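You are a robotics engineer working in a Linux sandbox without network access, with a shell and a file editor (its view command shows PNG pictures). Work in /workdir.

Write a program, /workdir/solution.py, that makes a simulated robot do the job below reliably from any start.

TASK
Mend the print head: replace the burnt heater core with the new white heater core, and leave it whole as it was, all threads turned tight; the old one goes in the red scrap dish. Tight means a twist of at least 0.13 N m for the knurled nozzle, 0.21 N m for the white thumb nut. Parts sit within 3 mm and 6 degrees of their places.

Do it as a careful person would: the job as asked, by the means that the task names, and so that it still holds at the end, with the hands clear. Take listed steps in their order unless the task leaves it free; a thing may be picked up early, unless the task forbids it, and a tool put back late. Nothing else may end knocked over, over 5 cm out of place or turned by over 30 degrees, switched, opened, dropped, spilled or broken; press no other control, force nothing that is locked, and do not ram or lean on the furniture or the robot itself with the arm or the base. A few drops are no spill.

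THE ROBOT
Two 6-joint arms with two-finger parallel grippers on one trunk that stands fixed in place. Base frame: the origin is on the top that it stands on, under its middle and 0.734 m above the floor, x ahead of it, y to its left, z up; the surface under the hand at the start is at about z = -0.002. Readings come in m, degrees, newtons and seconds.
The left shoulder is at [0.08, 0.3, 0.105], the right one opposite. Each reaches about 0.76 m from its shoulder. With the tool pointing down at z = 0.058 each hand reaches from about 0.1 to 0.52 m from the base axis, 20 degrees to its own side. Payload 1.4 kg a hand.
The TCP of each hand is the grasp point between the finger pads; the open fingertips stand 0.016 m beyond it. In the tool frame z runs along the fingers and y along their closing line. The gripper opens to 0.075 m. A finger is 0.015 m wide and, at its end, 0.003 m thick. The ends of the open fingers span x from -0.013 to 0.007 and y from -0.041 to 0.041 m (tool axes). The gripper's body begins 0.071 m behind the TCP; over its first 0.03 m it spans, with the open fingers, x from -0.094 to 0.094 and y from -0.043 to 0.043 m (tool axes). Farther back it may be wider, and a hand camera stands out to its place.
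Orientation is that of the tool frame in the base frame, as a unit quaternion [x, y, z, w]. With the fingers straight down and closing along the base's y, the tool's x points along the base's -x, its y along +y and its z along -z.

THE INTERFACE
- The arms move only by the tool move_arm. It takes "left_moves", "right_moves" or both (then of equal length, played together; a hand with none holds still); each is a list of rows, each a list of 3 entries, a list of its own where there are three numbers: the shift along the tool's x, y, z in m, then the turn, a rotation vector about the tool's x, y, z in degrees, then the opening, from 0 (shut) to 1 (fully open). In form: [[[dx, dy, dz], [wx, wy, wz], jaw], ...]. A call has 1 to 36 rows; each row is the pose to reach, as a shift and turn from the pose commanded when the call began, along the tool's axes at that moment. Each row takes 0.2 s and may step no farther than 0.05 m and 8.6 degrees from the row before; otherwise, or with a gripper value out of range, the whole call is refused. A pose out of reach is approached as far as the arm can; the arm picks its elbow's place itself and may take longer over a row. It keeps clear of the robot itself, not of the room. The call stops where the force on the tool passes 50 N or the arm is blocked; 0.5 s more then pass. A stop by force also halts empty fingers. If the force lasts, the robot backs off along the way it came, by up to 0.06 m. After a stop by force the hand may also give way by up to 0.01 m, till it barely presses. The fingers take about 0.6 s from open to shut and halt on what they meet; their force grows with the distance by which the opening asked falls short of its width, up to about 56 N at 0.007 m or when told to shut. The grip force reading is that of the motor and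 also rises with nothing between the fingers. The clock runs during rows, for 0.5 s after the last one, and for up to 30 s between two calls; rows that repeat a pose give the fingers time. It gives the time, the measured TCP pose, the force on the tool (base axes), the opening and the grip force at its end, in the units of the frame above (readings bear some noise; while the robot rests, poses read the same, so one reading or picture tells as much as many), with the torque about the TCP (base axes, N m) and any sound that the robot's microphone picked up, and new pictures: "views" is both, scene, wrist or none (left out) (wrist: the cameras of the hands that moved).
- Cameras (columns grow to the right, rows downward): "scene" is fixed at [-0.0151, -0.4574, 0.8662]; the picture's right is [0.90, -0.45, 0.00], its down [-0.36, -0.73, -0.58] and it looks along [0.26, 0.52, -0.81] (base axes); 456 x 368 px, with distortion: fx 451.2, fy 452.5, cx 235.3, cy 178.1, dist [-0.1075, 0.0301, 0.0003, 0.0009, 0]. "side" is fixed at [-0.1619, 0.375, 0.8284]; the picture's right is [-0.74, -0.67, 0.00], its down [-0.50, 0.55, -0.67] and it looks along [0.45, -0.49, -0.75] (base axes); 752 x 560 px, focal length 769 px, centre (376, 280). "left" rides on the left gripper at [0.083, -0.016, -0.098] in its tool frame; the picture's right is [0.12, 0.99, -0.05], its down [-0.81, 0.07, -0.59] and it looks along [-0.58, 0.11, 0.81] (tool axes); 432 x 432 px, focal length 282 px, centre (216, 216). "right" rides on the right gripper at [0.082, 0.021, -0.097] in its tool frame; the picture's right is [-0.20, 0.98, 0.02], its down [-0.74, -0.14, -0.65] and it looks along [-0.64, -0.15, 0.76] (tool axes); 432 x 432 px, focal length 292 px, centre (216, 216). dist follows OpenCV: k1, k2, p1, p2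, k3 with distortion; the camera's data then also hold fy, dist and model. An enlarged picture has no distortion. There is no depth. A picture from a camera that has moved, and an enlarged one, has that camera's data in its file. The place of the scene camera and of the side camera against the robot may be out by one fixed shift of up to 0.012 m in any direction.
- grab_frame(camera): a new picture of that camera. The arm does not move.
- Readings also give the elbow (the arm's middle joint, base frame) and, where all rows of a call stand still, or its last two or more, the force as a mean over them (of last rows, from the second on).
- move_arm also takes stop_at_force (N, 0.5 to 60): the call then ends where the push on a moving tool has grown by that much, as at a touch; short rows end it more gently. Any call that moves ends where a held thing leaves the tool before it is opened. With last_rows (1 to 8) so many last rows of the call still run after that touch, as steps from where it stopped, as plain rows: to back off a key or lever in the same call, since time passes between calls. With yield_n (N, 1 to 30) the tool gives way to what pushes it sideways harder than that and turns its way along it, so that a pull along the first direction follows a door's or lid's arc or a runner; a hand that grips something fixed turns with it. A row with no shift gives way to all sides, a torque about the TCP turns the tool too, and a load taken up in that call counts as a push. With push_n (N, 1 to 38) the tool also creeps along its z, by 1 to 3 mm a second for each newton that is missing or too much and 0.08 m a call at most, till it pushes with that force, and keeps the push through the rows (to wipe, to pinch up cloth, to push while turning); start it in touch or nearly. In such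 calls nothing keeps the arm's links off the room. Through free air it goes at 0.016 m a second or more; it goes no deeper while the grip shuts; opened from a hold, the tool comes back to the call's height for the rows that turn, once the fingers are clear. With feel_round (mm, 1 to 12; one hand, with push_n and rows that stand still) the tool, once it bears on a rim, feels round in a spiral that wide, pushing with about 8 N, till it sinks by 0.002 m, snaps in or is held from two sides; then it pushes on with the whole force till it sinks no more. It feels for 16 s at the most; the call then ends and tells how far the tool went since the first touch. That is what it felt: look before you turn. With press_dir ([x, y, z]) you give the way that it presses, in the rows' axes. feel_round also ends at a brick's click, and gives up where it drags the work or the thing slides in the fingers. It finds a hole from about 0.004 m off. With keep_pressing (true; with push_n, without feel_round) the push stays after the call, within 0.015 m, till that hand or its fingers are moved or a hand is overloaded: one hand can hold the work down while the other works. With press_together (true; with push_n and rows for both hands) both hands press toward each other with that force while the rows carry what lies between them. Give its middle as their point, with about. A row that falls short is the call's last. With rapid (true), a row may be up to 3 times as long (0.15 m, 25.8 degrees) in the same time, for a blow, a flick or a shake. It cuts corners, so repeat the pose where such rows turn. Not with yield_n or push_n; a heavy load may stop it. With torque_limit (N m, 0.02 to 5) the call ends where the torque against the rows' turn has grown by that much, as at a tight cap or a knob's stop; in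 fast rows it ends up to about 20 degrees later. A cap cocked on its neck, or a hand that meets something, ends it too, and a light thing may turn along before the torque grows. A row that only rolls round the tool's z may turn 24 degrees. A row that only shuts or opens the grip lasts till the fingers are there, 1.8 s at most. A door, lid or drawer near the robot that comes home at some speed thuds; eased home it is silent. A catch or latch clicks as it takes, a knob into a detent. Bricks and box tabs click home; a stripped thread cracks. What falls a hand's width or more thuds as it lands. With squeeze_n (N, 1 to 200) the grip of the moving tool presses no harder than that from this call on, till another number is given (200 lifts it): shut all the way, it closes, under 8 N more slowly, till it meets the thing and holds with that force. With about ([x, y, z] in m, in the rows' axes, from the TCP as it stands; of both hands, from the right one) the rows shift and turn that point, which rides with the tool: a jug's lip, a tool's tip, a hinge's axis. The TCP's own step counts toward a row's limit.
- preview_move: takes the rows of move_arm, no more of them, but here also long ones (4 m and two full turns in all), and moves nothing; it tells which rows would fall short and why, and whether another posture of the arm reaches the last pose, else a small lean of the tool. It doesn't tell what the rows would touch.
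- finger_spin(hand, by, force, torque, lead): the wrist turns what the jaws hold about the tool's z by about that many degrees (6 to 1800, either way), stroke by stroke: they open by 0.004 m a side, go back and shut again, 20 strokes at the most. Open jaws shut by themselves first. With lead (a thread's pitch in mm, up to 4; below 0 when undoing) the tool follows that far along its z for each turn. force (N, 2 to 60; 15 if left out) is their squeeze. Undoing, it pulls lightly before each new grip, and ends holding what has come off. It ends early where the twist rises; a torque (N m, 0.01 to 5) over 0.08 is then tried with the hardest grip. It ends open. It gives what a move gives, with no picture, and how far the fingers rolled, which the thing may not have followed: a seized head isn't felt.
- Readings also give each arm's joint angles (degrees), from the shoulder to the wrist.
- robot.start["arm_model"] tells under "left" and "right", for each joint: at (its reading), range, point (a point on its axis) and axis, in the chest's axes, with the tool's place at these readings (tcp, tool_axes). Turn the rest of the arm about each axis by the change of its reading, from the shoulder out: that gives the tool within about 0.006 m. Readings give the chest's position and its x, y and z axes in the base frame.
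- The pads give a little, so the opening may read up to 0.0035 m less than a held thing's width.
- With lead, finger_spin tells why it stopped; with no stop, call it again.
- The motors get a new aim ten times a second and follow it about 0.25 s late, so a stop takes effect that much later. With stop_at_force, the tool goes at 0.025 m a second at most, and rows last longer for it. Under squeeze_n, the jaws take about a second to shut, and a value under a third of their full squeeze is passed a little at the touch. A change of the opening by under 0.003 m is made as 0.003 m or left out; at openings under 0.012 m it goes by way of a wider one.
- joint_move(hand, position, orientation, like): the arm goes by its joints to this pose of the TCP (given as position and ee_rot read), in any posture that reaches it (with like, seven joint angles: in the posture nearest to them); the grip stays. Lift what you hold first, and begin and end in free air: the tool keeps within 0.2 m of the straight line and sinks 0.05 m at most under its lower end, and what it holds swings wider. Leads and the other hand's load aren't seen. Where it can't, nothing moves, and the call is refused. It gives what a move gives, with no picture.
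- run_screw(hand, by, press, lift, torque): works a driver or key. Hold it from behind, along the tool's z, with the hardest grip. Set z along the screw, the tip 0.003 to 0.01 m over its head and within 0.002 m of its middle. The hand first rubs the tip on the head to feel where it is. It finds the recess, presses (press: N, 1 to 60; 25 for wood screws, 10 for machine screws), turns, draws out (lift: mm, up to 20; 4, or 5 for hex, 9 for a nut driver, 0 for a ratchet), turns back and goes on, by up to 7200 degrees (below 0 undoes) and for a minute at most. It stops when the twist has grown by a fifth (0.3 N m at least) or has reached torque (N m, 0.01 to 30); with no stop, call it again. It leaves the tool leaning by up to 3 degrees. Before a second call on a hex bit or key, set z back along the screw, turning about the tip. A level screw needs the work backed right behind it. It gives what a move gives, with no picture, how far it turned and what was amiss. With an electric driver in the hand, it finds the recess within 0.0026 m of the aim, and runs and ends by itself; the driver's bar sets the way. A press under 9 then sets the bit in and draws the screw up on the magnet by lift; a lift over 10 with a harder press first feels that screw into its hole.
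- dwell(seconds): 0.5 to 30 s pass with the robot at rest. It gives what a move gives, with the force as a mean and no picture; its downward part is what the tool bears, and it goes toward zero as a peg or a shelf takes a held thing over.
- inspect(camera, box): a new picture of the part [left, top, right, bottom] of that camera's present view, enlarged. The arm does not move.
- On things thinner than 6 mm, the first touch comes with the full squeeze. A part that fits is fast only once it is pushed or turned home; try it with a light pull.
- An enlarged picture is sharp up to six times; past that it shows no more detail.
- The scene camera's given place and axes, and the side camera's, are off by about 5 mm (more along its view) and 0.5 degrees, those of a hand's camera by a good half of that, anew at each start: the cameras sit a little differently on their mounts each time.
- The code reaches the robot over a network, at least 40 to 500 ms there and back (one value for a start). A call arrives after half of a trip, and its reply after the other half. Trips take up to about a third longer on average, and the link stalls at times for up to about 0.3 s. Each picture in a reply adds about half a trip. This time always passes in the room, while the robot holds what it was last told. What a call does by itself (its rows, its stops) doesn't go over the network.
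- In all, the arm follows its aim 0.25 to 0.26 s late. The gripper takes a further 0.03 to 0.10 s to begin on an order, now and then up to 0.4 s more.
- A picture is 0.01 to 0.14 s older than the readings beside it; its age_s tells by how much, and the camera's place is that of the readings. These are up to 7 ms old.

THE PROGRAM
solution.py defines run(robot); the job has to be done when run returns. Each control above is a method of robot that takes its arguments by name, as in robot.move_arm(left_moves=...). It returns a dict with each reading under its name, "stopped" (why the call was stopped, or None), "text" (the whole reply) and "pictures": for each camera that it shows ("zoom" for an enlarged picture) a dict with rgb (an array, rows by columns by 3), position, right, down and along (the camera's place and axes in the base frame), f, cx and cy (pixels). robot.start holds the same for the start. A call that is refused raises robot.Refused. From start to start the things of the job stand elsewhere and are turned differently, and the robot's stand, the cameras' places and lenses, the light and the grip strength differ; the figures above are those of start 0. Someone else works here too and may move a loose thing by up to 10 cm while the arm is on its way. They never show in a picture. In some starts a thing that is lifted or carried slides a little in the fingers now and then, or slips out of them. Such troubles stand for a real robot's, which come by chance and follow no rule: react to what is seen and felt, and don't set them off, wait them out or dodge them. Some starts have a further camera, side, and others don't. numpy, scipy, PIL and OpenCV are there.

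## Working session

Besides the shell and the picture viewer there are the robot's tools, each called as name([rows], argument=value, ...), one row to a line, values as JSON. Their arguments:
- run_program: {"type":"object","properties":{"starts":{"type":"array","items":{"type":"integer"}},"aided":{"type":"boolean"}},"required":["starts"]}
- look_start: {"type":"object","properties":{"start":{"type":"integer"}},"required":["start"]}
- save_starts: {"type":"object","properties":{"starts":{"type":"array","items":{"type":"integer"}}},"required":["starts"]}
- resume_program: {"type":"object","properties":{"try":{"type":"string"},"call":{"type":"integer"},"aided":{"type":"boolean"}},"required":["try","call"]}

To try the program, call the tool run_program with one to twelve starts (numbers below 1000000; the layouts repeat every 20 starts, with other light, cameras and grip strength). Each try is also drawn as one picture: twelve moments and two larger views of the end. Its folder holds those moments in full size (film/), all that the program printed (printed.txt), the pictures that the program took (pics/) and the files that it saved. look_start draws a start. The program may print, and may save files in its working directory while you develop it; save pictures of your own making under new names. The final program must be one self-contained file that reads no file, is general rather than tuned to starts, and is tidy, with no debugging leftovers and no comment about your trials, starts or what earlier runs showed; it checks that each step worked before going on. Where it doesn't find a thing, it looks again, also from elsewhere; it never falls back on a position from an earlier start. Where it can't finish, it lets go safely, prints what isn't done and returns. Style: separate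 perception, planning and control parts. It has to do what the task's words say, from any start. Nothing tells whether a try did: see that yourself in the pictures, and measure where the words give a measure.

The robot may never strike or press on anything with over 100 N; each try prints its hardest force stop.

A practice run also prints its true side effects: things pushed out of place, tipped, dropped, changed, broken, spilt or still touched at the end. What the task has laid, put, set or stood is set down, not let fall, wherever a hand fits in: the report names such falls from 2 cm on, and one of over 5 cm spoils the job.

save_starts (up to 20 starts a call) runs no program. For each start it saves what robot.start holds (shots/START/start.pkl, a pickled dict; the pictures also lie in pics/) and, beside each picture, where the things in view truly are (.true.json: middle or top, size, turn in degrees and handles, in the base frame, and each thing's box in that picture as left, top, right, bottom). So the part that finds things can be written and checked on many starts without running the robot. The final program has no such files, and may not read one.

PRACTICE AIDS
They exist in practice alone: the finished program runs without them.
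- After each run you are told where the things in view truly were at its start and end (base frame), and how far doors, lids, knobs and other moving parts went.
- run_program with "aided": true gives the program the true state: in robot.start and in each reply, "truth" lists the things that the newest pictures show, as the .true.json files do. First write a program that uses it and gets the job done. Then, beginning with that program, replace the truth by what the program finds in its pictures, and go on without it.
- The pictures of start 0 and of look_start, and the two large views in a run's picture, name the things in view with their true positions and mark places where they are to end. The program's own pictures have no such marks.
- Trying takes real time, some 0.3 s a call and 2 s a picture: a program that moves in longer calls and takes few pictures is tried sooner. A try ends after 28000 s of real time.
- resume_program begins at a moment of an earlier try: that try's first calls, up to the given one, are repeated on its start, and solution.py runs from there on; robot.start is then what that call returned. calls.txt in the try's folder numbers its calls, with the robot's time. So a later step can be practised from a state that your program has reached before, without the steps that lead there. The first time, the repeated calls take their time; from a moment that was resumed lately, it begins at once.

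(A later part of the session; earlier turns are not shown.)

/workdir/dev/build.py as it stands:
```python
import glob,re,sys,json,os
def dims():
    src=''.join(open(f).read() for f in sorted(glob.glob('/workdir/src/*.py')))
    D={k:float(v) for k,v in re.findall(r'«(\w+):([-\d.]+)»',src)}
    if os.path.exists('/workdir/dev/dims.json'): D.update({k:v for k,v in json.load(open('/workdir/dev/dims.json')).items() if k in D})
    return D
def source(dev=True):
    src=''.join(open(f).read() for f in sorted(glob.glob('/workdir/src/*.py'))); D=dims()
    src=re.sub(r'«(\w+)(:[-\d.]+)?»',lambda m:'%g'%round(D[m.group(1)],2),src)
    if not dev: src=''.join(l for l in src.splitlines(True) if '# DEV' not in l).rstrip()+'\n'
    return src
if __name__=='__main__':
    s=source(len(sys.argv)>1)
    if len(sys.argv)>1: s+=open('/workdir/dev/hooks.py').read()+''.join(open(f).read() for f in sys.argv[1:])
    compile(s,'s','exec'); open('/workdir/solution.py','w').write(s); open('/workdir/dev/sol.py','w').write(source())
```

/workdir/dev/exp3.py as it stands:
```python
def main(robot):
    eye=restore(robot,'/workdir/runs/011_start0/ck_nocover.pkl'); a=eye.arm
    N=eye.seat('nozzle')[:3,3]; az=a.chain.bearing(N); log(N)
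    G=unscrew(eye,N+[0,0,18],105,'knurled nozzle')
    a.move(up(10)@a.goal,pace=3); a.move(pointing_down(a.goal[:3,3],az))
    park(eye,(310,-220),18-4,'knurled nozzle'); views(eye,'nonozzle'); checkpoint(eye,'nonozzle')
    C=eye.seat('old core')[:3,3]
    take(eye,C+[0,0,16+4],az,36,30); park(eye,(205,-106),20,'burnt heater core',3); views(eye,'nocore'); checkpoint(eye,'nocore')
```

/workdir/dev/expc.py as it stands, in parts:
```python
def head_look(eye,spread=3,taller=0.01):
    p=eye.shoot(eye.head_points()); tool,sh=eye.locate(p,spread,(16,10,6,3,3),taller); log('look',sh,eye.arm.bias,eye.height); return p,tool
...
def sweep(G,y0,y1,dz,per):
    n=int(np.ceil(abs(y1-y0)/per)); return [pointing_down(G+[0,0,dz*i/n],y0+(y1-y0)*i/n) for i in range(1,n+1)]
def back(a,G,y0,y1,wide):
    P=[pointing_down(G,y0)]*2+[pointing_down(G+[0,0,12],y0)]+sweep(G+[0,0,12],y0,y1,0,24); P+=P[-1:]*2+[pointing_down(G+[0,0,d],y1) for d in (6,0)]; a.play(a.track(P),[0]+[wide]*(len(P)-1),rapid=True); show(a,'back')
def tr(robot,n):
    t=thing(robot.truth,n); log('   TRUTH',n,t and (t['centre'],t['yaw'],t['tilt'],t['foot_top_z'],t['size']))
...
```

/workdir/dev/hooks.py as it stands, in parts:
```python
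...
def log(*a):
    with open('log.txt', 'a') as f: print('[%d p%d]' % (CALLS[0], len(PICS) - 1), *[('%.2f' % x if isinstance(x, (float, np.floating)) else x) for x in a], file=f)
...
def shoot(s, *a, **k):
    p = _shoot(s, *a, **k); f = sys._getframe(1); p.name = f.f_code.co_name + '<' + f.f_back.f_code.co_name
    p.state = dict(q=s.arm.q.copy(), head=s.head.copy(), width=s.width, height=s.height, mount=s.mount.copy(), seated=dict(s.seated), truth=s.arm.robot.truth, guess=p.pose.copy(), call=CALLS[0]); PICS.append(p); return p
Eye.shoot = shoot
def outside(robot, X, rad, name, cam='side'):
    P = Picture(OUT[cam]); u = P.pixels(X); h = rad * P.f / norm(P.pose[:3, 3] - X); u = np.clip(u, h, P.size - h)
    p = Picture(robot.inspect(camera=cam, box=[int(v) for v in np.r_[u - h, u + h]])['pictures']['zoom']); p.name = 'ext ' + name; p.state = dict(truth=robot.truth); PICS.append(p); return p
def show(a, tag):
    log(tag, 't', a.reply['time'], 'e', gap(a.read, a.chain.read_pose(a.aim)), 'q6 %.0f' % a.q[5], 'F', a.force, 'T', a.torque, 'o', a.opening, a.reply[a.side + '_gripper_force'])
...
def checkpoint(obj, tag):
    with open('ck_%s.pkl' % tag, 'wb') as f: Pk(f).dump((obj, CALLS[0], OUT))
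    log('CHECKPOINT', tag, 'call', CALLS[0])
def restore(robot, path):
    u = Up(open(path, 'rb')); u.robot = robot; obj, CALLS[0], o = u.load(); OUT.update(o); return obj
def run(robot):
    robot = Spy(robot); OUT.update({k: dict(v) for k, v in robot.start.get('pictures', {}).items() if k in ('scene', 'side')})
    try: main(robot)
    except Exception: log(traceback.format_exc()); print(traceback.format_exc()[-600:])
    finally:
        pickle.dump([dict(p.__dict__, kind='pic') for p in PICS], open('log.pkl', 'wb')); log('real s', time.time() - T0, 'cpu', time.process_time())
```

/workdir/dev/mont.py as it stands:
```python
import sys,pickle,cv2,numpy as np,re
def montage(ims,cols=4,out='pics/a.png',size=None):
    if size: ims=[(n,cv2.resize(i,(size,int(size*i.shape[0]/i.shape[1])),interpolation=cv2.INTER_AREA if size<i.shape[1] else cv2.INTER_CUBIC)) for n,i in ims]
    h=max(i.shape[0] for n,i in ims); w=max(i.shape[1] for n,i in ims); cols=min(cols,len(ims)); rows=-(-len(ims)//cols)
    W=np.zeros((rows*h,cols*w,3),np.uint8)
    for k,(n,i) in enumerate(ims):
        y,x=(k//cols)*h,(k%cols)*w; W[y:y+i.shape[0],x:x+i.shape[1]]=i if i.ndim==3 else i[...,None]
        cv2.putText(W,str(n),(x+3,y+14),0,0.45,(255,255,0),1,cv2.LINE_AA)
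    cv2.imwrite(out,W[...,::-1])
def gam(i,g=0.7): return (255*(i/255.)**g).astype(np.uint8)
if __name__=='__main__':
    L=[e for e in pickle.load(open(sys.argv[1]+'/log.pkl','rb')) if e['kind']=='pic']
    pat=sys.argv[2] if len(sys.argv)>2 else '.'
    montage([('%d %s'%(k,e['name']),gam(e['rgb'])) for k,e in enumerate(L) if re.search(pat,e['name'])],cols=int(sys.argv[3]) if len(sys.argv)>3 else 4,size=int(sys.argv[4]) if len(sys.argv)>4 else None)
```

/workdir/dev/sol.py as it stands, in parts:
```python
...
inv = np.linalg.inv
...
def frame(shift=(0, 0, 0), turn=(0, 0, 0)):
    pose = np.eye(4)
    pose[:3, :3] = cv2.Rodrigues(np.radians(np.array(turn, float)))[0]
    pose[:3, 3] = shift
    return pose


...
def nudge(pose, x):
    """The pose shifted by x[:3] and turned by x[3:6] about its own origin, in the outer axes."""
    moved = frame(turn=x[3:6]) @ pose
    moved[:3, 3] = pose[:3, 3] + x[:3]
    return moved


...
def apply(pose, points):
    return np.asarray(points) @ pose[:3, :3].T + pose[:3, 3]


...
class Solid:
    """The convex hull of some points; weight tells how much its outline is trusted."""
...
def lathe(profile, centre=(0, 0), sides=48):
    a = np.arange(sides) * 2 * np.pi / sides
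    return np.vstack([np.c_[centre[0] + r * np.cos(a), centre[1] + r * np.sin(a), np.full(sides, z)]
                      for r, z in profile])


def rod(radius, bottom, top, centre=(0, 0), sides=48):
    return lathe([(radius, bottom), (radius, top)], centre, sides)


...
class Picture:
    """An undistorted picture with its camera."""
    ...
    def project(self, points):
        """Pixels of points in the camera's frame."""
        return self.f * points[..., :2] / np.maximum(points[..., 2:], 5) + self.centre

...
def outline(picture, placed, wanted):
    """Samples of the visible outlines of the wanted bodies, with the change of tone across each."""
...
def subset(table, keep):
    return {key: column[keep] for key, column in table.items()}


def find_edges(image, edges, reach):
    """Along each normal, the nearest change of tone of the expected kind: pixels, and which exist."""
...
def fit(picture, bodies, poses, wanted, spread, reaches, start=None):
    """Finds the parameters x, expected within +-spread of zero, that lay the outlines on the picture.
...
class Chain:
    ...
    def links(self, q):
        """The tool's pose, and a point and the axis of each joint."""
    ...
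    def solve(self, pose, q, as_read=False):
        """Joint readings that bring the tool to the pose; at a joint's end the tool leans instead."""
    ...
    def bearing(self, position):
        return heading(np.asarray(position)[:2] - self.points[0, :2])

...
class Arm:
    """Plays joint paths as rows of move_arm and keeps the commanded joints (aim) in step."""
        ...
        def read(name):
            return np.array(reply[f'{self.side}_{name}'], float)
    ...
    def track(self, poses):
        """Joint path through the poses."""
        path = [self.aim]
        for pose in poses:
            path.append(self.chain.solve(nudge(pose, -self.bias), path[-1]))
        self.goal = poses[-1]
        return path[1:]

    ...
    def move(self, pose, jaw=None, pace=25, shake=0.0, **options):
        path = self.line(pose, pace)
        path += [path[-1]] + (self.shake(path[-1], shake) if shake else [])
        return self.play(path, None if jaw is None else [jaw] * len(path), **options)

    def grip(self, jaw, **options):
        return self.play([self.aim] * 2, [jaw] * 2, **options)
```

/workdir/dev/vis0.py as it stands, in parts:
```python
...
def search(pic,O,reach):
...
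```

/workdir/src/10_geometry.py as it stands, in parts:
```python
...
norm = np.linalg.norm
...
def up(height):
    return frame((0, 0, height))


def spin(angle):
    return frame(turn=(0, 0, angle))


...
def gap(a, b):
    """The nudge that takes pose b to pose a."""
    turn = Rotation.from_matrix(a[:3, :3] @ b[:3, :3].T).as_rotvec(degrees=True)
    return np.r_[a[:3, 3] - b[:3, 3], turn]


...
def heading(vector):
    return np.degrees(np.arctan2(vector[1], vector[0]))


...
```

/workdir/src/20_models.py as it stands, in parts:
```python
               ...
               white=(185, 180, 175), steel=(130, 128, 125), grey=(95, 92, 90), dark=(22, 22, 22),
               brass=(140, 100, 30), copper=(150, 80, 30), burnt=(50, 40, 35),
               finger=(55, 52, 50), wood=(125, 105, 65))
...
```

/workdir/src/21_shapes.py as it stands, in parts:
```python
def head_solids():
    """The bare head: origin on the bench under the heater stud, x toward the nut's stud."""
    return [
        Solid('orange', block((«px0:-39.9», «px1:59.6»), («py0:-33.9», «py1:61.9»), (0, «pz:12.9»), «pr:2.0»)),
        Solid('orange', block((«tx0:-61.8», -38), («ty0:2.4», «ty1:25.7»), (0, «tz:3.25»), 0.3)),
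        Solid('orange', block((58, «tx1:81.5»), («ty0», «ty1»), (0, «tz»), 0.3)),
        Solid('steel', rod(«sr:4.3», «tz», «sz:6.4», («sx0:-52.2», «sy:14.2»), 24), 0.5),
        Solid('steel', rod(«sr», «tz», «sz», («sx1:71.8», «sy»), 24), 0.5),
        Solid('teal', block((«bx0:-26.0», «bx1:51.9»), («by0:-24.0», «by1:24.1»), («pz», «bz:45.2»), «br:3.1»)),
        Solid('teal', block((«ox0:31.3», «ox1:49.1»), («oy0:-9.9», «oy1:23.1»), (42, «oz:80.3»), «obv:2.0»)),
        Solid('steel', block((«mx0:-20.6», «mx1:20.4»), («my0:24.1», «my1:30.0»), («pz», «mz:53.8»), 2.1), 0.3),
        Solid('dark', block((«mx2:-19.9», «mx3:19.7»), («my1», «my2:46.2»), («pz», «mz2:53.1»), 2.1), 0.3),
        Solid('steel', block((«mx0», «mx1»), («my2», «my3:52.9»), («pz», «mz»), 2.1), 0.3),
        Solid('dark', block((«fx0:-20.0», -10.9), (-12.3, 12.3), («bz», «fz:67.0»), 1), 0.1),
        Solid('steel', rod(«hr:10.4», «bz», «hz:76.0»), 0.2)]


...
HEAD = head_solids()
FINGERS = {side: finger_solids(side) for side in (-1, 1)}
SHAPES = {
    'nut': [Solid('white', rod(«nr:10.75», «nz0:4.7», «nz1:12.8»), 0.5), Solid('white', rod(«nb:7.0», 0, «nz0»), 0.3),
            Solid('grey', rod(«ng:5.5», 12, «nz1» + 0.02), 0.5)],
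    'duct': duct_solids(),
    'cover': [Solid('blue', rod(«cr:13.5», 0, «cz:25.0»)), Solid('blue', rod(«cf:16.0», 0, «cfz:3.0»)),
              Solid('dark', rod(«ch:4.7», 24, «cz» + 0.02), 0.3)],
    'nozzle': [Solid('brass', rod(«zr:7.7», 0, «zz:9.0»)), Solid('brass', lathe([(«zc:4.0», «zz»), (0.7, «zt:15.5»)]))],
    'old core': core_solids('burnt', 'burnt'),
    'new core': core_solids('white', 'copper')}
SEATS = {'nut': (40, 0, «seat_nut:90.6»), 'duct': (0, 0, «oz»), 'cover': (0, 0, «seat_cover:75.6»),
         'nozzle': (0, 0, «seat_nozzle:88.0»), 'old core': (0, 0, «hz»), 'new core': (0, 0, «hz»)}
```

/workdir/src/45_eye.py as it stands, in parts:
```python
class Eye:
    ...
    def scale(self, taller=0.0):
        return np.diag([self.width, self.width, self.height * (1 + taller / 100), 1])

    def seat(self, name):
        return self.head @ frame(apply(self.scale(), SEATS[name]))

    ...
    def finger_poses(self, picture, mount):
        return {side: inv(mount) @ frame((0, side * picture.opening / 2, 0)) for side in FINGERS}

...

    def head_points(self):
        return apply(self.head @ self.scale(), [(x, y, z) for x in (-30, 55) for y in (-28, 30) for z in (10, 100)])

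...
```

View /workdir/pics/a.png

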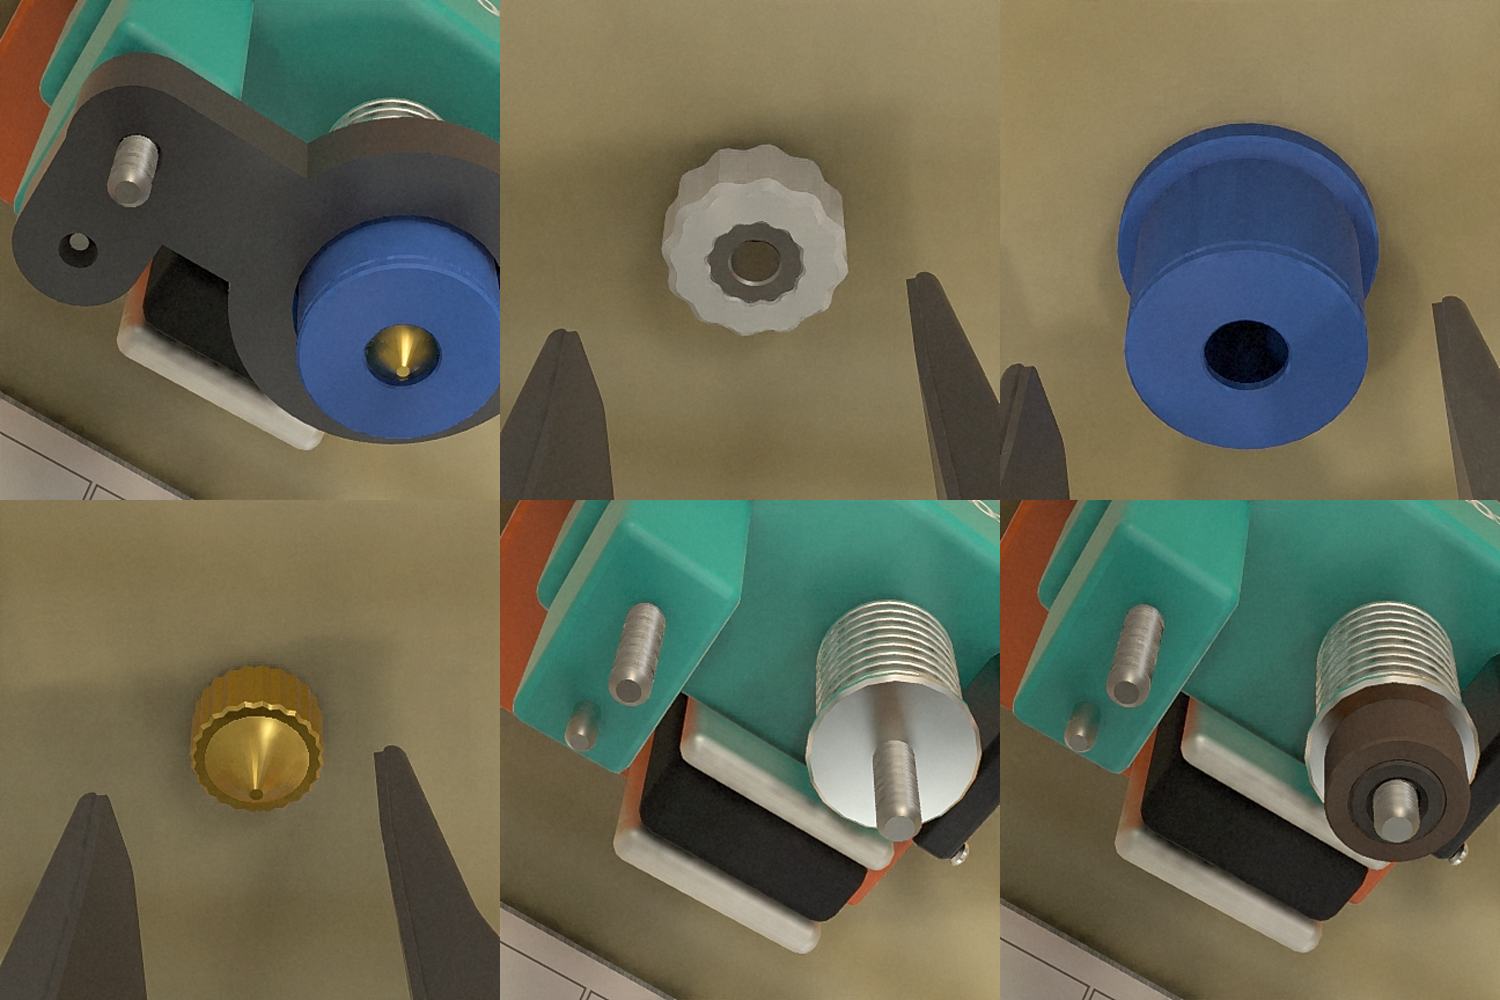

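```bash
cd /workdir && python3 - <<'EOF'
s=open('src/21_shapes.py').read()
s=s.replace("""        Solid('steel', rod(«hr:10.4», «bz», «hz:76.0»), 0.2)]""","""        Solid('steel', rod(«hr:11.0», «bz», 74), 0.2),
        Solid('steel', rod(«hd:12.0», 74, «hz:77.5»), 0.3),
        Solid('steel', lathe([(«ur:3.0», «hz»), («ur», «uz:96.0» - 1), (2, «uz»)], sides=24), 0.5),
        Solid('steel', lathe([(«vr:2.5», «oz»), («vr», «vz:101.0» - 1), (1.5, «vz»)], («vx:40.0», 0), 24), 0.5),
        Solid('steel', lathe([(«wr:2.0», «oz»), («wr», «wz:88.0» - 1), (1, «wz»)], («vx», «wy:16.0»), 24), 0.3)]""")
s=s.replace("lathe([(«zc:4.0», «zz»), (0.7, «zt:15.5»)])","lathe([(«zc:6.2», «zz»), (0.7, «zt:15.5»)])")
s=s.replace("«seat_cover:75.6»","«seat_cover:77.5»").replace("«seat_nozzle:88.0»","«seat_nozzle:90.0»").replace("«zz:9.0»","«zz:8.5»")
open('src/21_shapes.py','w').write(s)
EOF
cat > dev/bundle2.py <<'EOF'
import sys,re,glob,json,pickle,numpy as np,cv2
sys.path.insert(0,'/workdir/dev')
import build,sol
from sol import *
from mont import montage,gam
SRC=compile(re.sub(r'«(\w+)(:[-\d.]+)?»',lambda m:"D['%s']"%m.group(1),open('/workdir/src/21_shapes.py').read()),'s','exec')
def models(D):
    g=dict(vars(sol),D=D); exec(SRC,g)
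    B={'head':g['HEAD'],**g['FINGERS'],**g['SHAPES']}
    for n in g['SHAPES']: B['seated '+n]=[Solid(s.colour,s.points+g['SEATS'][n],s.weight) for s in g['SHAPES'][n]]
    return B
def load(run):
    L=[]
    for d in pickle.load(open('/workdir/runs/'+run+'/log.pkl','rb')):
        p=Picture.__new__(Picture); p.__dict__.update(d); L.append(p)
    return L
def bundle(blocks,G,SIG,D,DSIG,reaches):
    """blocks: dict(pic,poses(G)->dict,names,use)"""
    D0=dict(D); dn=list(DSIG); off={}; n=len(dn)
    for k in SIG: off[k]=n; n+=len(G[k])
    for reach in reaches:
        B=models(D); V={k:np.vstack([S.points for S in B[k]]) for k in B}; dV={k:[] for k in B}
        for nme in dn:
            B2=models({**D,nme:D[nme]+.01})
            for k in B: dV[k].append((np.vstack([S.points for S in B2[k]])-V[k])/.01)
        lin=[]
        for b in blocks:
            P=b['poses'](G); pic=b['pic']; items=[(S,P[k],k) for k in P for S in B[k]]; st=np.cumsum([0]+[len(i[0].points) for i in items]); dv=np.concatenate([np.array(dV[k]).reshape(len(dn),len(V[k]),3) for k in P],1)
            O=outline(pic,items,b['use']); O['seen'],g=find_edges(pic.rgb.astype(np.float32),O,reach); o=subset(O,g); O['good']=g
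            grp=[(k,np.flatnonzero(o['body']==k)) for k in b['use']]
            def res(P,X):
                Y=np.empty_like(X)
                for k,i in grp: Y[...,i,:]=apply(P[k],X[...,i,:])
                return ((pic.project(Y)-o['seen'])*o['normal']).sum(-1)
            r=res(P,o['point']); t=o['t']
            dX=dv[:,st[o['solid']]+o['i']]*(1-t)+dv[:,st[o['solid']]+o['j']]*t
            J=list((res(P,o['point']+.01*dX)-r)/.01); idx=list(range(len(dn)))
            for k in b['names']:
                for i,e in enumerate(np.eye(len(G[k]))): J.append((res(b['poses']({**G,k:G[k]+1e-3*e}),o['point'])-r)/1e-3); idx.append(off[k]+i)
            lin.append((r,np.array(J).T,np.array(idx),o['weight']*b.get('w',1))); b['O']=O
        x=np.r_[[D[k]-D0[k] for k in dn],np.concatenate([G[k] for k in SIG])]; sg=np.r_[[DSIG[k] for k in dn],np.concatenate([SIG[k] for k in SIG])]; dx=np.zeros(n)
        for it in range(5):
            H=np.diag(1/sg**2); gr=x/sg**2; c=reach/3
            for r,J,idx,w in lin:
                W=0.3*w/(1+((r+J@dx[idx])/c)**2)**1.5; H[np.ix_(idx,idx)]+=J.T@(J*W[:,None]); gr[idx]+=J.T@(W*r)
            dx=-np.linalg.solve(H,gr)
        for i,k in enumerate(dn): D[k]+=dx[i]
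        for k in SIG: G[k]=G[k]+dx[off[k]:off[k]+len(G[k])]
        for b,(r,J,idx,w) in zip(blocks,lin): b['O']['r']=np.full(len(b['O']['pixel']),99.); b['O']['r'][b['O']['good']]=r+J@dx[idx]
    allr=np.concatenate([b['O']['r'] for b in blocks]); sd=np.sqrt(np.diag(np.linalg.inv(H)))
    print('inl',(abs(allr)<1).mean().round(3),'med',np.median(abs(allr)).round(3)); print(', '.join('%s=%.2f'%(k,D[k])+('' if sd[i]<.15 else '(?)') for i,k in enumerate(dn)))
def draw(pic,fits,k=2):
    im=cv2.resize(gam(pic.rgb),None,fx=k,fy=k,interpolation=cv2.INTER_CUBIC)
    for O in fits:
        for u,r in zip(O['pixel'],O['r']): cv2.circle(im,tuple(int(v) for v in (u+.5)*k),2,(0,255,0) if abs(r)<1.2+pic.f/1200 else (255,255,0) if r<50 else (255,0,0),-1)
    return im
EOF
cat > dev/b1.py <<'EOF'
from bundle2 import *
A=load('011_start0'); B=load('013_start0'); C=load('007_start0')
blocks=[];G={};SIG={}
def headblock(pics,parts,key):
    p0=pics[0]; s=p0.state; H=s['head']@np.diag([s['width'],s['width'],s['height'],1]); G[key]=np.zeros(6); SIG[key]=np.array([3]*3+[1.]*3)
    c=frame(apply(H,(15,0,80))); 
    for p in pics:
        def poses(G,p=p):
            h=inv(p0.pose)@nudge(c,G[key])@inv(c)@H
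            return {'head':h,**{'seated '+n:h for n in parts},**{sd:inv(s['mount'])@frame((0,sd*p.opening/2,0)) for sd in (-1,1)}}
        blocks.append(dict(pic=p,poses=poses,names=[key],use=['head']+['seated '+n for n in parts]))
headblock(A[6:8],['duct','cover'],'a6')
for i in (15,17,19): headblock(A[i:i+2],['cover'],'a%d'%i)
for i in (27,29,31): headblock(A[i:i+2],['nozzle','old core'],'a%d'%i)
for i in (8,10,12): headblock(B[i:i+2],['old core'],'b%d'%i)
for i in (21,23,25): headblock(B[i:i+2],[],'b%d'%i)
D=build.dims()
bundle(blocks,G,SIG,D,{k:2 for k in 'hr hd hz ur uz vr vz vx wr wz wy cr cz cf cfz ch zr zz zc zt kr kz kb seat_cover seat_nozzle'.split()},(14,10,8,6,4,3,3))
json.dump(D,open('/tmp/dims.json','w'))
montage([('',draw(blocks[i]['pic'],[blocks[i]['O']])) for i in (1,5,11,13,17,23)],3,size=520)
for n,p,uv in [('burnt',B[11],(350,200)),('burnt top',B[11],(300,270)),('brass',B[7],(220,165)),('cone',B[7],(200,220)),('stud',B[24],(120,130)),('blue',A[26],(210,370)),('white',A[5],(160,230))]: print(n,p.rgb[uv[1]-3:uv[1]+4,uv[0]-3:uv[0]+4].mean((0,1)).round())
EOF
python3 dev/build.py dev/expc.py dev/exp3.py; python3 dev/b1.py
```

```text
inl 0.761 med 0.319
hr=10.59, hd=12.36, hz=75.39(?), ur=3.00, uz=93.75(?), vr=2.49, vz=99.91, vx=40.20, wr=1.99, wz=88.21(?), wy=16.06, cr=13.55, cz=24.64(?), cf=16.00, cfz=3.49(?), ch=4.78, zr=7.89, zz=7.86(?), zc=6.20(?), zt=15.50(?), kr=9.92, kz=11.86(?), kb=6.50(?), seat_cover=75.86(?), seat_nozzle=88.51(?)
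burnt [52. 37. 26.]
burnt top [35. 27. 20.]
brass [90. 58. 10.]
cone [102.  75.  21.]
stud [138. 128. 109.]
blue [ 30.  52. 101.]
white [120. 115. 101.]
```

View /workdir/pics/a.png

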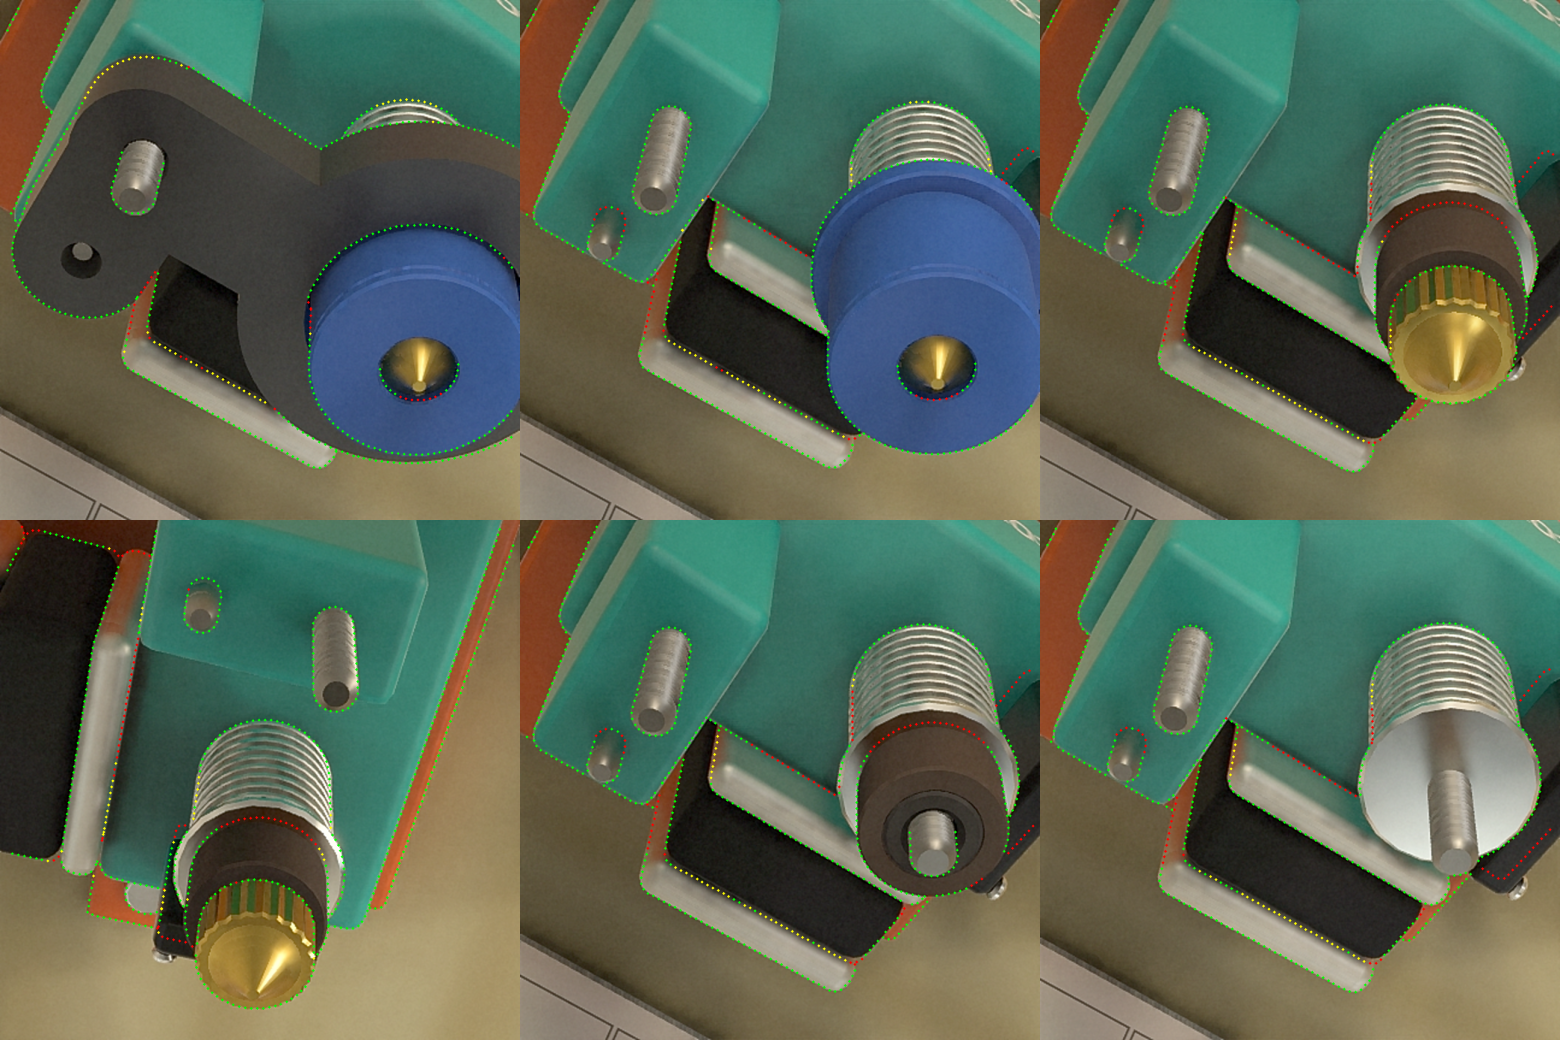

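```bash
cd /workdir && cat > dev/setdims.py <<'EOF'
import re,sys
s=open('/workdir/src/21_shapes.py').read()
for kv in sys.argv[1:]:
    k,v=kv.split('='); s,n=re.subn(r'«%s:[-\d.]+»'%k,'«%s:%s»'%(k,v),s); assert n==1,k
open('/workdir/src/21_shapes.py','w').write(s)
EOF
python3 dev/setdims.py hr=10.6 hd=12.35 hz=75.7 uz=94.0 vz=99.9 vx=40.15 wz=88.2 cr=13.52 cz=24.8 cfz=3.3 ch=4.75 zr=7.88 zz=8.0 kr=9.93 kz=11.8 seat_cover=75.7 seat_nozzle=88.3
sed -i 's/brass=(140, 100, 30), copper=(150, 80, 30), burnt=(50, 40, 35)/brass=(125, 88, 20), copper=(150, 80, 30), burnt=(55, 40, 32)/' src/20_models.py
python3 - <<'EOF'
s=open('/workdir/src/10_geometry.py').read()
s=s.rstrip()+'''


def pinch(point, yaw, lean=0.0):
    """The tool pose with the fingertips at the point, the camera looking along the heading yaw
    and the fingers pointing lean degrees that way from straight down."""
    return frame(point, (0, 0, yaw)) @ frame(turn=(0, 180 - lean, 0)) @ frame((1, 0, -16))


'''
open('/workdir/src/10_geometry.py','w').write(s)
s=open('/workdir/src/45_eye.py').read()
s=s.replace('''    def head_points(self):''','''    def fit_part(self, picture, name, pose, axes, spread, reaches):
        """Refines a part's pose; spread tells how far it may shift and turn in the given axes."""
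        view, head = inv(picture.pose), self.head @ self.scale()
        bodies = {'head': HEAD, **{part: SHAPES[part] for part in [*self.seated, name]}, **FINGERS}
        fixed = {part: view @ head @ frame(SEATS[part]) @ off for part, off in self.seated.items()}
        fixed.update({'head': view @ head, **self.finger_poses(picture, self.mount)})

        def placed(x):
            return nudge(pose, np.r_[axes[:3, :3] @ x[:3], axes[:3, :3] @ x[3:]])

        x, share = fit(picture, bodies, lambda x: {**fixed, name: view @ placed(x) @ self.scale()}, [name], spread, reaches)
        return placed(x), share

    def head_points(self):''')
open('/workdir/src/45_eye.py','w').write(s)
s=open('/workdir/dev/hooks.py').read()
s=s.replace("def outside(","""MOVES = []; _play = Arm.play
def play(s, *a, **k):
    r = _play(s, *a, **k); MOVES.append(dict(call=CALLS[0], aim=s.aim.copy(), q=s.q.copy(), F=s.force, T=s.torque, links=s.chain.links(s.q))); return r
Arm.play = play
def outside(""").replace("    finally:\n","    finally:\n        pickle.dump(MOVES, open('moves.pkl', 'wb'))\n")
open('/workdir/dev/hooks.py','w').write(s)
EOF
cat > dev/expd.py <<'EOF'
TN={'nut':'white thumb nut','duct':'black fan duct','cover':'silicone cover','nozzle':'knurled nozzle','old core':'burnt heater core','new core':'white heater core'}
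TIP={'nut':4.5,'duct':1.5,'cover':7,'nozzle':1.8,'new core':3}; DIA={'nut':21.5,'duct':46,'cover':27,'nozzle':16,'new core':20}; ENTRY={'nut':9.3,'duct':23.7,'cover':28.3,'nozzle':5.7,'new core':18.3}
def pick(eye,name,pose,yaw,sq=30):
    a=eye.arm; P=a.goal[:3,3]; a.move(pinch((P[0],P[1],135),heading(-a.goal[:3,0]))); a.move(pinch((*pose[:2,3],135),yaw),jaw=DIA[name]+22)
    for h,m,sp,R,sh in ((30,45,6,(40,25,15,8,4,3),0),(18,10,3,(30,15,8,4,3),0),(0,8,1.5,(16,8,4,3),.7),(0,8,1,(16,8,4,3),.7)):
        a.move(pinch(pose[:3,3]+[0,0,TIP[name]+h],yaw),shake=sh,pace=25 if h>20 else 6)
        p=eye.shoot(apply(pose@eye.scale(),np.vstack([s.points for s in SHAPES[name]])),m)
        pose,share=eye.fit_part(p,name,pose,np.eye(4),[sp]*3+[.01,.01,8 if name=='duct' else .01],R); hold=inv(a.pose())@pose; log('fit',name,share,pose[:3,3],'rel',hold[:3,3]-[-1,0,16+TIP[name]])
        if h==0 and norm(hold[:3,3]-[-1,0,16+TIP[name]])<1: break
    a.grip(0,squeeze_n=sq); show(a,'grip'); hold=inv(a.pose())@pose; hold[1,3]=0; a.move(up(25)@a.goal,pace=6)
    return inhand(eye,name,hold)
def inhand(eye,name,hold):
    a=eye.arm; pose=a.pose()@hold; p=eye.shoot(apply(pose@eye.scale(),np.vstack([s.points for s in SHAPES[name]])),6)
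    pose,share=eye.fit_part(p,name,pose,a.pose(),[1,.3,.3,.3,2,2 if name=='duct' else .01],(16,8,4,3)); new=inv(a.pose())@pose; log('inhand',share,gap(new,hold)); tr(a.robot,TN[name]); return new
def bring(eye,name,hold,yaw=None):
    a=eye.arm; S=eye.seat(name); P=a.goal[:3,3]; a.move(pinch((P[0],P[1],135),heading(-a.goal[:3,0])))
    if yaw is not None: S=S@spin(yaw-heading(-(S@inv(hold))[:3,0]))
    a.move(up(125-S[2,3])@S@inv(hold))
    for i in range(4):
        T=up(ENTRY[name]+5)@S; a.move(T@inv(hold),shake=.7,pace=8); head_look(eye)
        if i==0: hold=inhand(eye,name,hold)
        e=gap(a.pose()@hold,T); log('hover err',e)
        if norm(e[:2])<.5: break
    return S,hold
def lower(eye,name,S,hold,hs):
    a=eye.arm
    for h in hs: a.move(up(h)@S@inv(hold),pace=2); log('lower',h,gap(a.pose()@hold,S),a.force,a.torque)
def leave(eye,name):
    a=eye.arm; a.move(a.pose()); a.grip(a.opening+12); a.move(up(25)@a.goal,pace=6); eye.seated[name]=np.eye(4); head_look(eye); S=eye.seat(name)
    p=eye.shoot(apply(S@eye.scale(),np.vstack([s.points for s in SHAPES[name]])),8); pose,sh=eye.fit_part(p,name,S,np.eye(4),[.3,.3,3,.5,.5,.5],(16,8,4,3)); log('seated',sh,gap(pose,S)); tr(a.robot,TN[name])
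def screw(eye,name,S,hold,n,sq,pitch,span=105):
    a=eye.arm; az=a.chain.bearing(S[:3,3]); G=S[:3,3]+[0,0,gap(a.pose()@hold,S)[2]+TIP[name]+16]
    for k in range(n):
        dz=-pitch*2*span/360
        if k: a.grip(0,squeeze_n=sq)
        a.play(a.track(sweep(G-[0,0,4 if k<2 else 0],az+span,az-span,dz,15)),rapid=True); G[2]=max(G[2]+dz,S[2,3]+TIP[name]+16); show(a,'turned')
        back(a,G,az-span,az+span,DIA[name]+14); head_look(eye)
        p=eye.shoot(apply(S@eye.scale(),np.vstack([s.points for s in SHAPES[name]])),8); pose,sh=eye.fit_part(p,name,up(G[2]-S[2,3]-TIP[name]-16)@S,np.eye(4),[.05,.05,3,.1,.1,.1],(16,8,4,3)); log('   height',sh,gap(pose,S)[:3]); tr(a.robot,TN[name])
    return G
EOF
cat > dev/exp3.py <<'EOF'
def main(robot):
    eye=restore(robot,'/workdir/runs/013_start0/ck_nocore.pkl'); a=eye.arm; az=a.chain.bearing(eye.head[:3,3])
    hold=pick(eye,'new core',frame((215,86,-4)),100)
    S,hold=bring(eye,'new core',hold,az); checkpoint((eye,S,hold),'core'); lower(eye,'new core',S,hold,(18,15,12,8,0,-5)); leave(eye,'new core')
    hold=pick(eye,'nozzle',frame((311,-220,-6)),20,20)
    S,hold=bring(eye,'nozzle',hold,az+105); checkpoint((eye,S,hold),'nozzle'); lower(eye,'nozzle',S,hold,(6,4,2,0,-2))
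    G=screw(eye,'nozzle',S,hold,8,10,1.0); checkpoint((eye,S,G),'down')
EOF
python3 dev/build.py dev/expc.py dev/expd.py dev/exp3.py
```

```text
(no output)
```

resume_program(try="013_start0", call=312, aided=true)

```text
start 0: the program ran to its end; ended at 806 s after 91 calls; force stops 0; side effects: the hand isn't clear of ph nozzle; picture: runs/014_start0/film.png
truly, at the start (base frame, m): white heater core middle [0.224, 0.083, 0.004], turned 162.0 degrees; black fan duct middle [0.293, -0.03, 0.085], turned -84.0 degrees; knurled nozzle middle [0.291, -0.017, 0.095], turned -168.0 degrees; silicone cover middle [0.291, -0.017, 0.088], turned -84.0 degrees; white thumb nut middle [0.295, -0.058, 0.097], turned 180.0 degrees; red scrap dish top [0.216, -0.106, 0.002], turned 23.0 degrees; fan bracket middle [0.341, 0.295, 0.007], turned -15.0 degrees; yellow thumb nut middle [0.251, 0.264, 0.004], turned -116.0 degrees; yellow thumb nut middle [0.25, 0.361, 0.004], turned -100.0 degrees; control board leaflet middle [0.554, 0.507, 0.141], turned -84.0 degrees; blue heat sink middle [0.203, 0.44, 0.011], turned -63.0 degrees; red scrap dish middle [0.216, -0.106, 0.01], turned 23.0 degrees; print head leaflet middle [0.513, 0.003, 0.141], turned -87.0 degrees; heat sink strip middle [0.166, 0.507, 0.001], turned -63.0 degrees; stepper driver middle [0.365, 0.614, 0.003], turned -84.0 degrees; stepper driver middle [0.311, 0.616, 0.003], turned -119.0 degrees
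truly, at the end (base frame, m): white heater core middle [0.201, 0.134, 0.004], turned 162.0 degrees; black fan duct middle [0.305, -0.302, 0.003], turned -178.0 degrees; knurled nozzle middle [0.291, -0.017, 0.095], turned -62.0 degrees; silicone cover middle [0.271, -0.374, 0.011], turned -152.0 degrees; white thumb nut middle [0.265, -0.232, 0.004], turned 122.0 degrees; burnt heater core middle [0.219, -0.109, 0.008], turned -81.0 degrees; red scrap dish top [0.216, -0.106, 0.002], turned 23.0 degrees; fan bracket middle [0.341, 0.295, 0.007], turned -15.0 degrees; red scrap dish middle [0.216, -0.106, 0.01], turned 23.0 degrees; yellow thumb nut middle [0.251, 0.264, 0.004], turned -116.0 degrees; yellow thumb nut middle [0.25, 0.361, 0.004], turned -100.0 degrees; print head leaflet middle [0.513, 0.003, 0.141], turned -87.0 degrees; control board leaflet middle [0.554, 0.507, 0.141], turned -84.0 degrees; blue heat sink middle [0.203, 0.44, 0.011], turned -63.0 degrees; heat sink strip middle [0.166, 0.507, 0.001], turned -63.0 degrees; stepper driver middle [0.365, 0.614, 0.003], turned -84.0 degrees
```

```bash
cd /workdir && cat runs/014_start0/log.txt | grep -v -E 'look|back' | cut -c1-150; cat > dev/show.py <<'EOF'
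# show.py RUN sel cols size : pictures with their fitted outlines; sel = regex on name, or list like 3,5-9
from bundle2 import *
L=load(sys.argv[1]); sel=sys.argv[2]
if re.fullmatch(r'[\d,-]+',sel): idx=[i for s in sel.split(',') for i in range(int(s.split('-')[0]),int(s.split('-')[-1])+1) if i<len(L)]
else: idx=[i for i,p in enumerate(L) if re.search(sel,p.name)]
montage([('%d %s'%(i,L[i].name),draw(L[i],getattr(L[i],'fits',{}).values())) for i in idx],int(sys.argv[3]),size=int(sys.argv[4]))
EOF
python3 dev/show.py 014_start0 'pick|inhand|screw<' 6 250
```

```text
[316 p0] fit new core 0.00 [215.  86.  -4.] rel [ 0.6  -0.04 32.65]
[318 p1] fit new core 0.00 [215.  86.  -4.] rel [ 0.4  -0.2  21.07]
[320 p2] fit new core 0.00 [215.  86.  -4.] rel [-0.15  0.26  1.27]
[322 p3] fit new core 0.00 [215.  86.  -4.] rel [0.22 0.72 1.73]
[323 p3] grip t 639.30 e [ 0.4  -1.22  0.02 -0.04 -0.16 -0.02] q6 -31 F [ 0.33  0.63 -0.01] T [0.   0.   0.01] o 0.00 0.00
[325 p4] inhand 0.00 [-0.  0.  0.  0.  0. -0.]
[325 p4]    TRUTH white heater core ([0.201, 0.134, 0.004], 162.0, 0, [-0.002, 0.01], [0.02, 0.02, 0.012])
[330 p6] inhand 0.06 [-0.1   0.11 -0.02 -0.01  0.    0.  ]
[330 p6]    TRUTH white heater core ([0.201, 0.134, 0.004], 162.0, 0, [-0.002, 0.01], [0.02, 0.02, 0.012])
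[330 p6] hover err [ 0.23  0.25  0.9   0.   -0.38  0.45]
[330 p6] CHECKPOINT core call 330
[331 p6] lower 18 [ 0.15 -0.12 19.47 -0.04 -0.03  0.08] [0.6 1.4 0.6] [0.03 0.02 0.  ]
[332 p6] lower 15 [ 0.08 -0.21 15.76 -0.05 -0.03  0.08] [2.4 3.2 1.4] [-0.05  0.    0.  ]
[333 p6] lower 12 [ 0.17 -0.02 15.06 -0.05 -0.03  0.08] [1.6 2.7 5. ] [ 0.03  0.06 -0.04]
[334 p6] lower 8 [ 0.09  0.13 14.86  0.3  -0.23  0.08] [2.1 3.6 6.2] [ 0.04  0.   -0.02]
[335 p6] lower 0 [-0.05  0.21 14.46  0.9  -0.68  0.09] [1.6 2.5 8.3] [-0.03  0.02 -0.02]
[336 p6] lower -5 [ 0.05  0.07 14.16  1.25 -0.87  0.09] [1.6 2.6 9.8] [-0.04  0.03  0.  ]
[341 p8] seated 0.13 [ 0.   -0.02 -0.59  0.01  0.   -0.  ]
[341 p8]    TRUTH white heater core ([0.201, 0.134, 0.004], 162.0, 0, [-0.002, 0.01], [0.02, 0.02, 0.012])
[345 p9] fit nozzle 1.00 [ 312.31 -219.6    -7.06] rel [-0.81  0.31 33.27]
[347 p10] fit nozzle 1.00 [ 310.76 -219.58   -5.24] rel [ 1.93  1.02 18.07]
[349 p11] fit nozzle 0.98 [ 310.05 -218.99   -4.69] rel [-0.7   0.86  0.16]
[351 p12] fit nozzle 0.99 [ 310.07 -219.31   -4.6 ] rel [-0.    0.23  0.04]
[352 p12] grip t 689.60 e [-0.1  -0.84  0.11  0.34 -0.2  -0.17] q6 -3 F [-0.04  0.1  -0.16] T [-0.01 -0.02  0.02] o 15.20 16.10
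[354 p13] inhand 0.82 [-0.    0.06  0.07 -0.   -0.03 -0.  ]
[354 p13]    TRUTH knurled nozzle ([0.325, -0.221, 0.029], 18.0, 0, [0.021, 0.037], [0.016, 0.016, 0.016])
[359 p15] inhand 0.73 [ 0.01  0.02 -0.    0.   -0.19 -0.  ]
[359 p15]    TRUTH knurled nozzle ([0.29, -0.017, 0.105], 155.0, 0, [0.097, 0.113], [0.016, 0.016, 0.016])
[359 p15] hover err [-0.27 -0.37 -0.06 -0.11  0.59 -0.07]
[359 p15] CHECKPOINT nozzle call 359
[360 p15] lower 6 [-0.2  -0.1   6.25 -0.08  0.23 -0.05] [0.5 1.1 0. ] [-0.01  0.01  0.02]
[361 p15] lower 4 [-0.03  0.11  4.48  0.14  0.19 -0.06] [1.3 1.2 0.5] [0.01 0.02 0.01]
[362 p15] lower 2 [-0.13  0.39  3.58  0.14  0.19 -0.06] [1.6 1.7 1.7] [-0.02  0.06  0.01]
[363 p15] lower 0 [-0.13  0.48  3.48  0.14  0.19 -0.06] [0.4 1.1 2.7] [0.   0.09 0.02]
[364 p15] lower -2 [-0.19  0.45  3.35  0.45  0.02 -0.05] [0.2 0.8 3.3] [-0.07  0.11 -0.01]
[365 p15] turned t 715.90 e [-0.99  0.96  3.16  0.21 -0.1   0.28] q6 96 F [2.2 3.1 2. ] T [-0.03 -0.1   0.02] o 15.20 16.40
[368 p17]    height 0.92 [ 0.   -0.    2.36]
[368 p17]    TRUTH knurled nozzle ([0.291, -0.017, 0.098], -54.0, 0, [0.09, 0.106], [0.016, 0.016, 0.016])
[370 p17] turned t 728.20 e [-0.96  0.78  3.74  0.24 -0.16  0.38] q6 96 F [-1.6 -1.4  0.5] T [-0.04 -0.04  0.04] o 15.20 11.90
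[373 p19]    height 0.96 [-0.01 -0.02  1.82]
[373 p19]    TRUTH knurled nozzle ([0.291, -0.017, 0.097], 98.0, 0, [0.089, 0.105], [0.016, 0.016, 0.016])
[375 p19] turned t 740.20 e [ 0.71 -0.07  0.99 -0.21 -0.33  0.05] q6 97 F [2.3 3.2 2.5] T [-0.11  0.02  0.06] o 14.80 13.70
[378 p21]    height 0.92 [-0.   -0.01  1.26]
[378 p21]    TRUTH knurled nozzle ([0.291, -0.017, 0.097], -111.0, 0, [0.089, 0.104], [0.016, 0.016, 0.016])
[380 p21] turned t 752.10 e [ 0.7  -0.62  0.33  0.04 -0.39  0.23] q6 96 F [2.6 3.5 1.7] T [-0.19  0.09  0.03] o 15.20 13.90
[383 p23]    height 0.88 [-0.   -0.01  0.69]
[383 p23]    TRUTH knurled nozzle ([0.291, -0.017, 0.096], 40.0, 0, [0.088, 0.104], [0.016, 0.016, 0.016])
[385 p23] turned t 764.10 e [ 0.68 -0.33  0.05 -0.31 -0.32 -0.09] q6 97 F [-1.1 -1.7 -0.5] T [ 0.01 -0.15  0.05] o 14.80 13.50
[388 p25]    height 0.86 [-0.   -0.01  0.1 ]
[388 p25]    TRUTH knurled nozzle ([0.291, -0.017, 0.095], -170.0, 0, [0.088, 0.103], [0.016, 0.016, 0.016])
[390 p25] turned t 776.00 e [ 0.88 -1.07 -0.95 -0.39 -0.02  0.08] q6 96 F [-0.8  0.2 -0.1] T [ 0.   -0.07  0.04] o 15.20 7.90
[393 p27]    height 0.88 [ 0.   -0.01 -0.44]
[393 p27]    TRUTH knurled nozzle ([0.291, -0.017, 0.095], -19.0, 0, [0.087, 0.103], [0.016, 0.016, 0.016])
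[395 p27] turned t 788.40 e [-1.45  1.41  1.44 -0.05 -0.26  0.86] q6 96 F [4.2 4.6 0.9] T [-0.07  0.04  0.19] o 15.20 11.50
[398 p29]    height 0.86 [ 0.   -0.   -0.49]
[398 p29]    TRUTH knurled nozzle ([0.291, -0.017, 0.095], -62.0, 0, [0.087, 0.103], [0.016, 0.016, 0.016])
[400 p29] turned t 800.30 e [-0.76  1.32  1.06 -0.17 -0.16  0.92] q6 96 F [4.  3.5 3. ] T [-0.04  0.03  0.15] o 15.20 9.80
[403 p31]    height 0.89 [ 0.   -0.   -0.49]
[403 p31]    TRUTH knurled nozzle ([0.291, -0.017, 0.095], -62.0, 0, [0.087, 0.103], [0.016, 0.016, 0.016])
[403 p31] CHECKPOINT down call 403
[403 p31] real s 293.49 cpu 3.20
```

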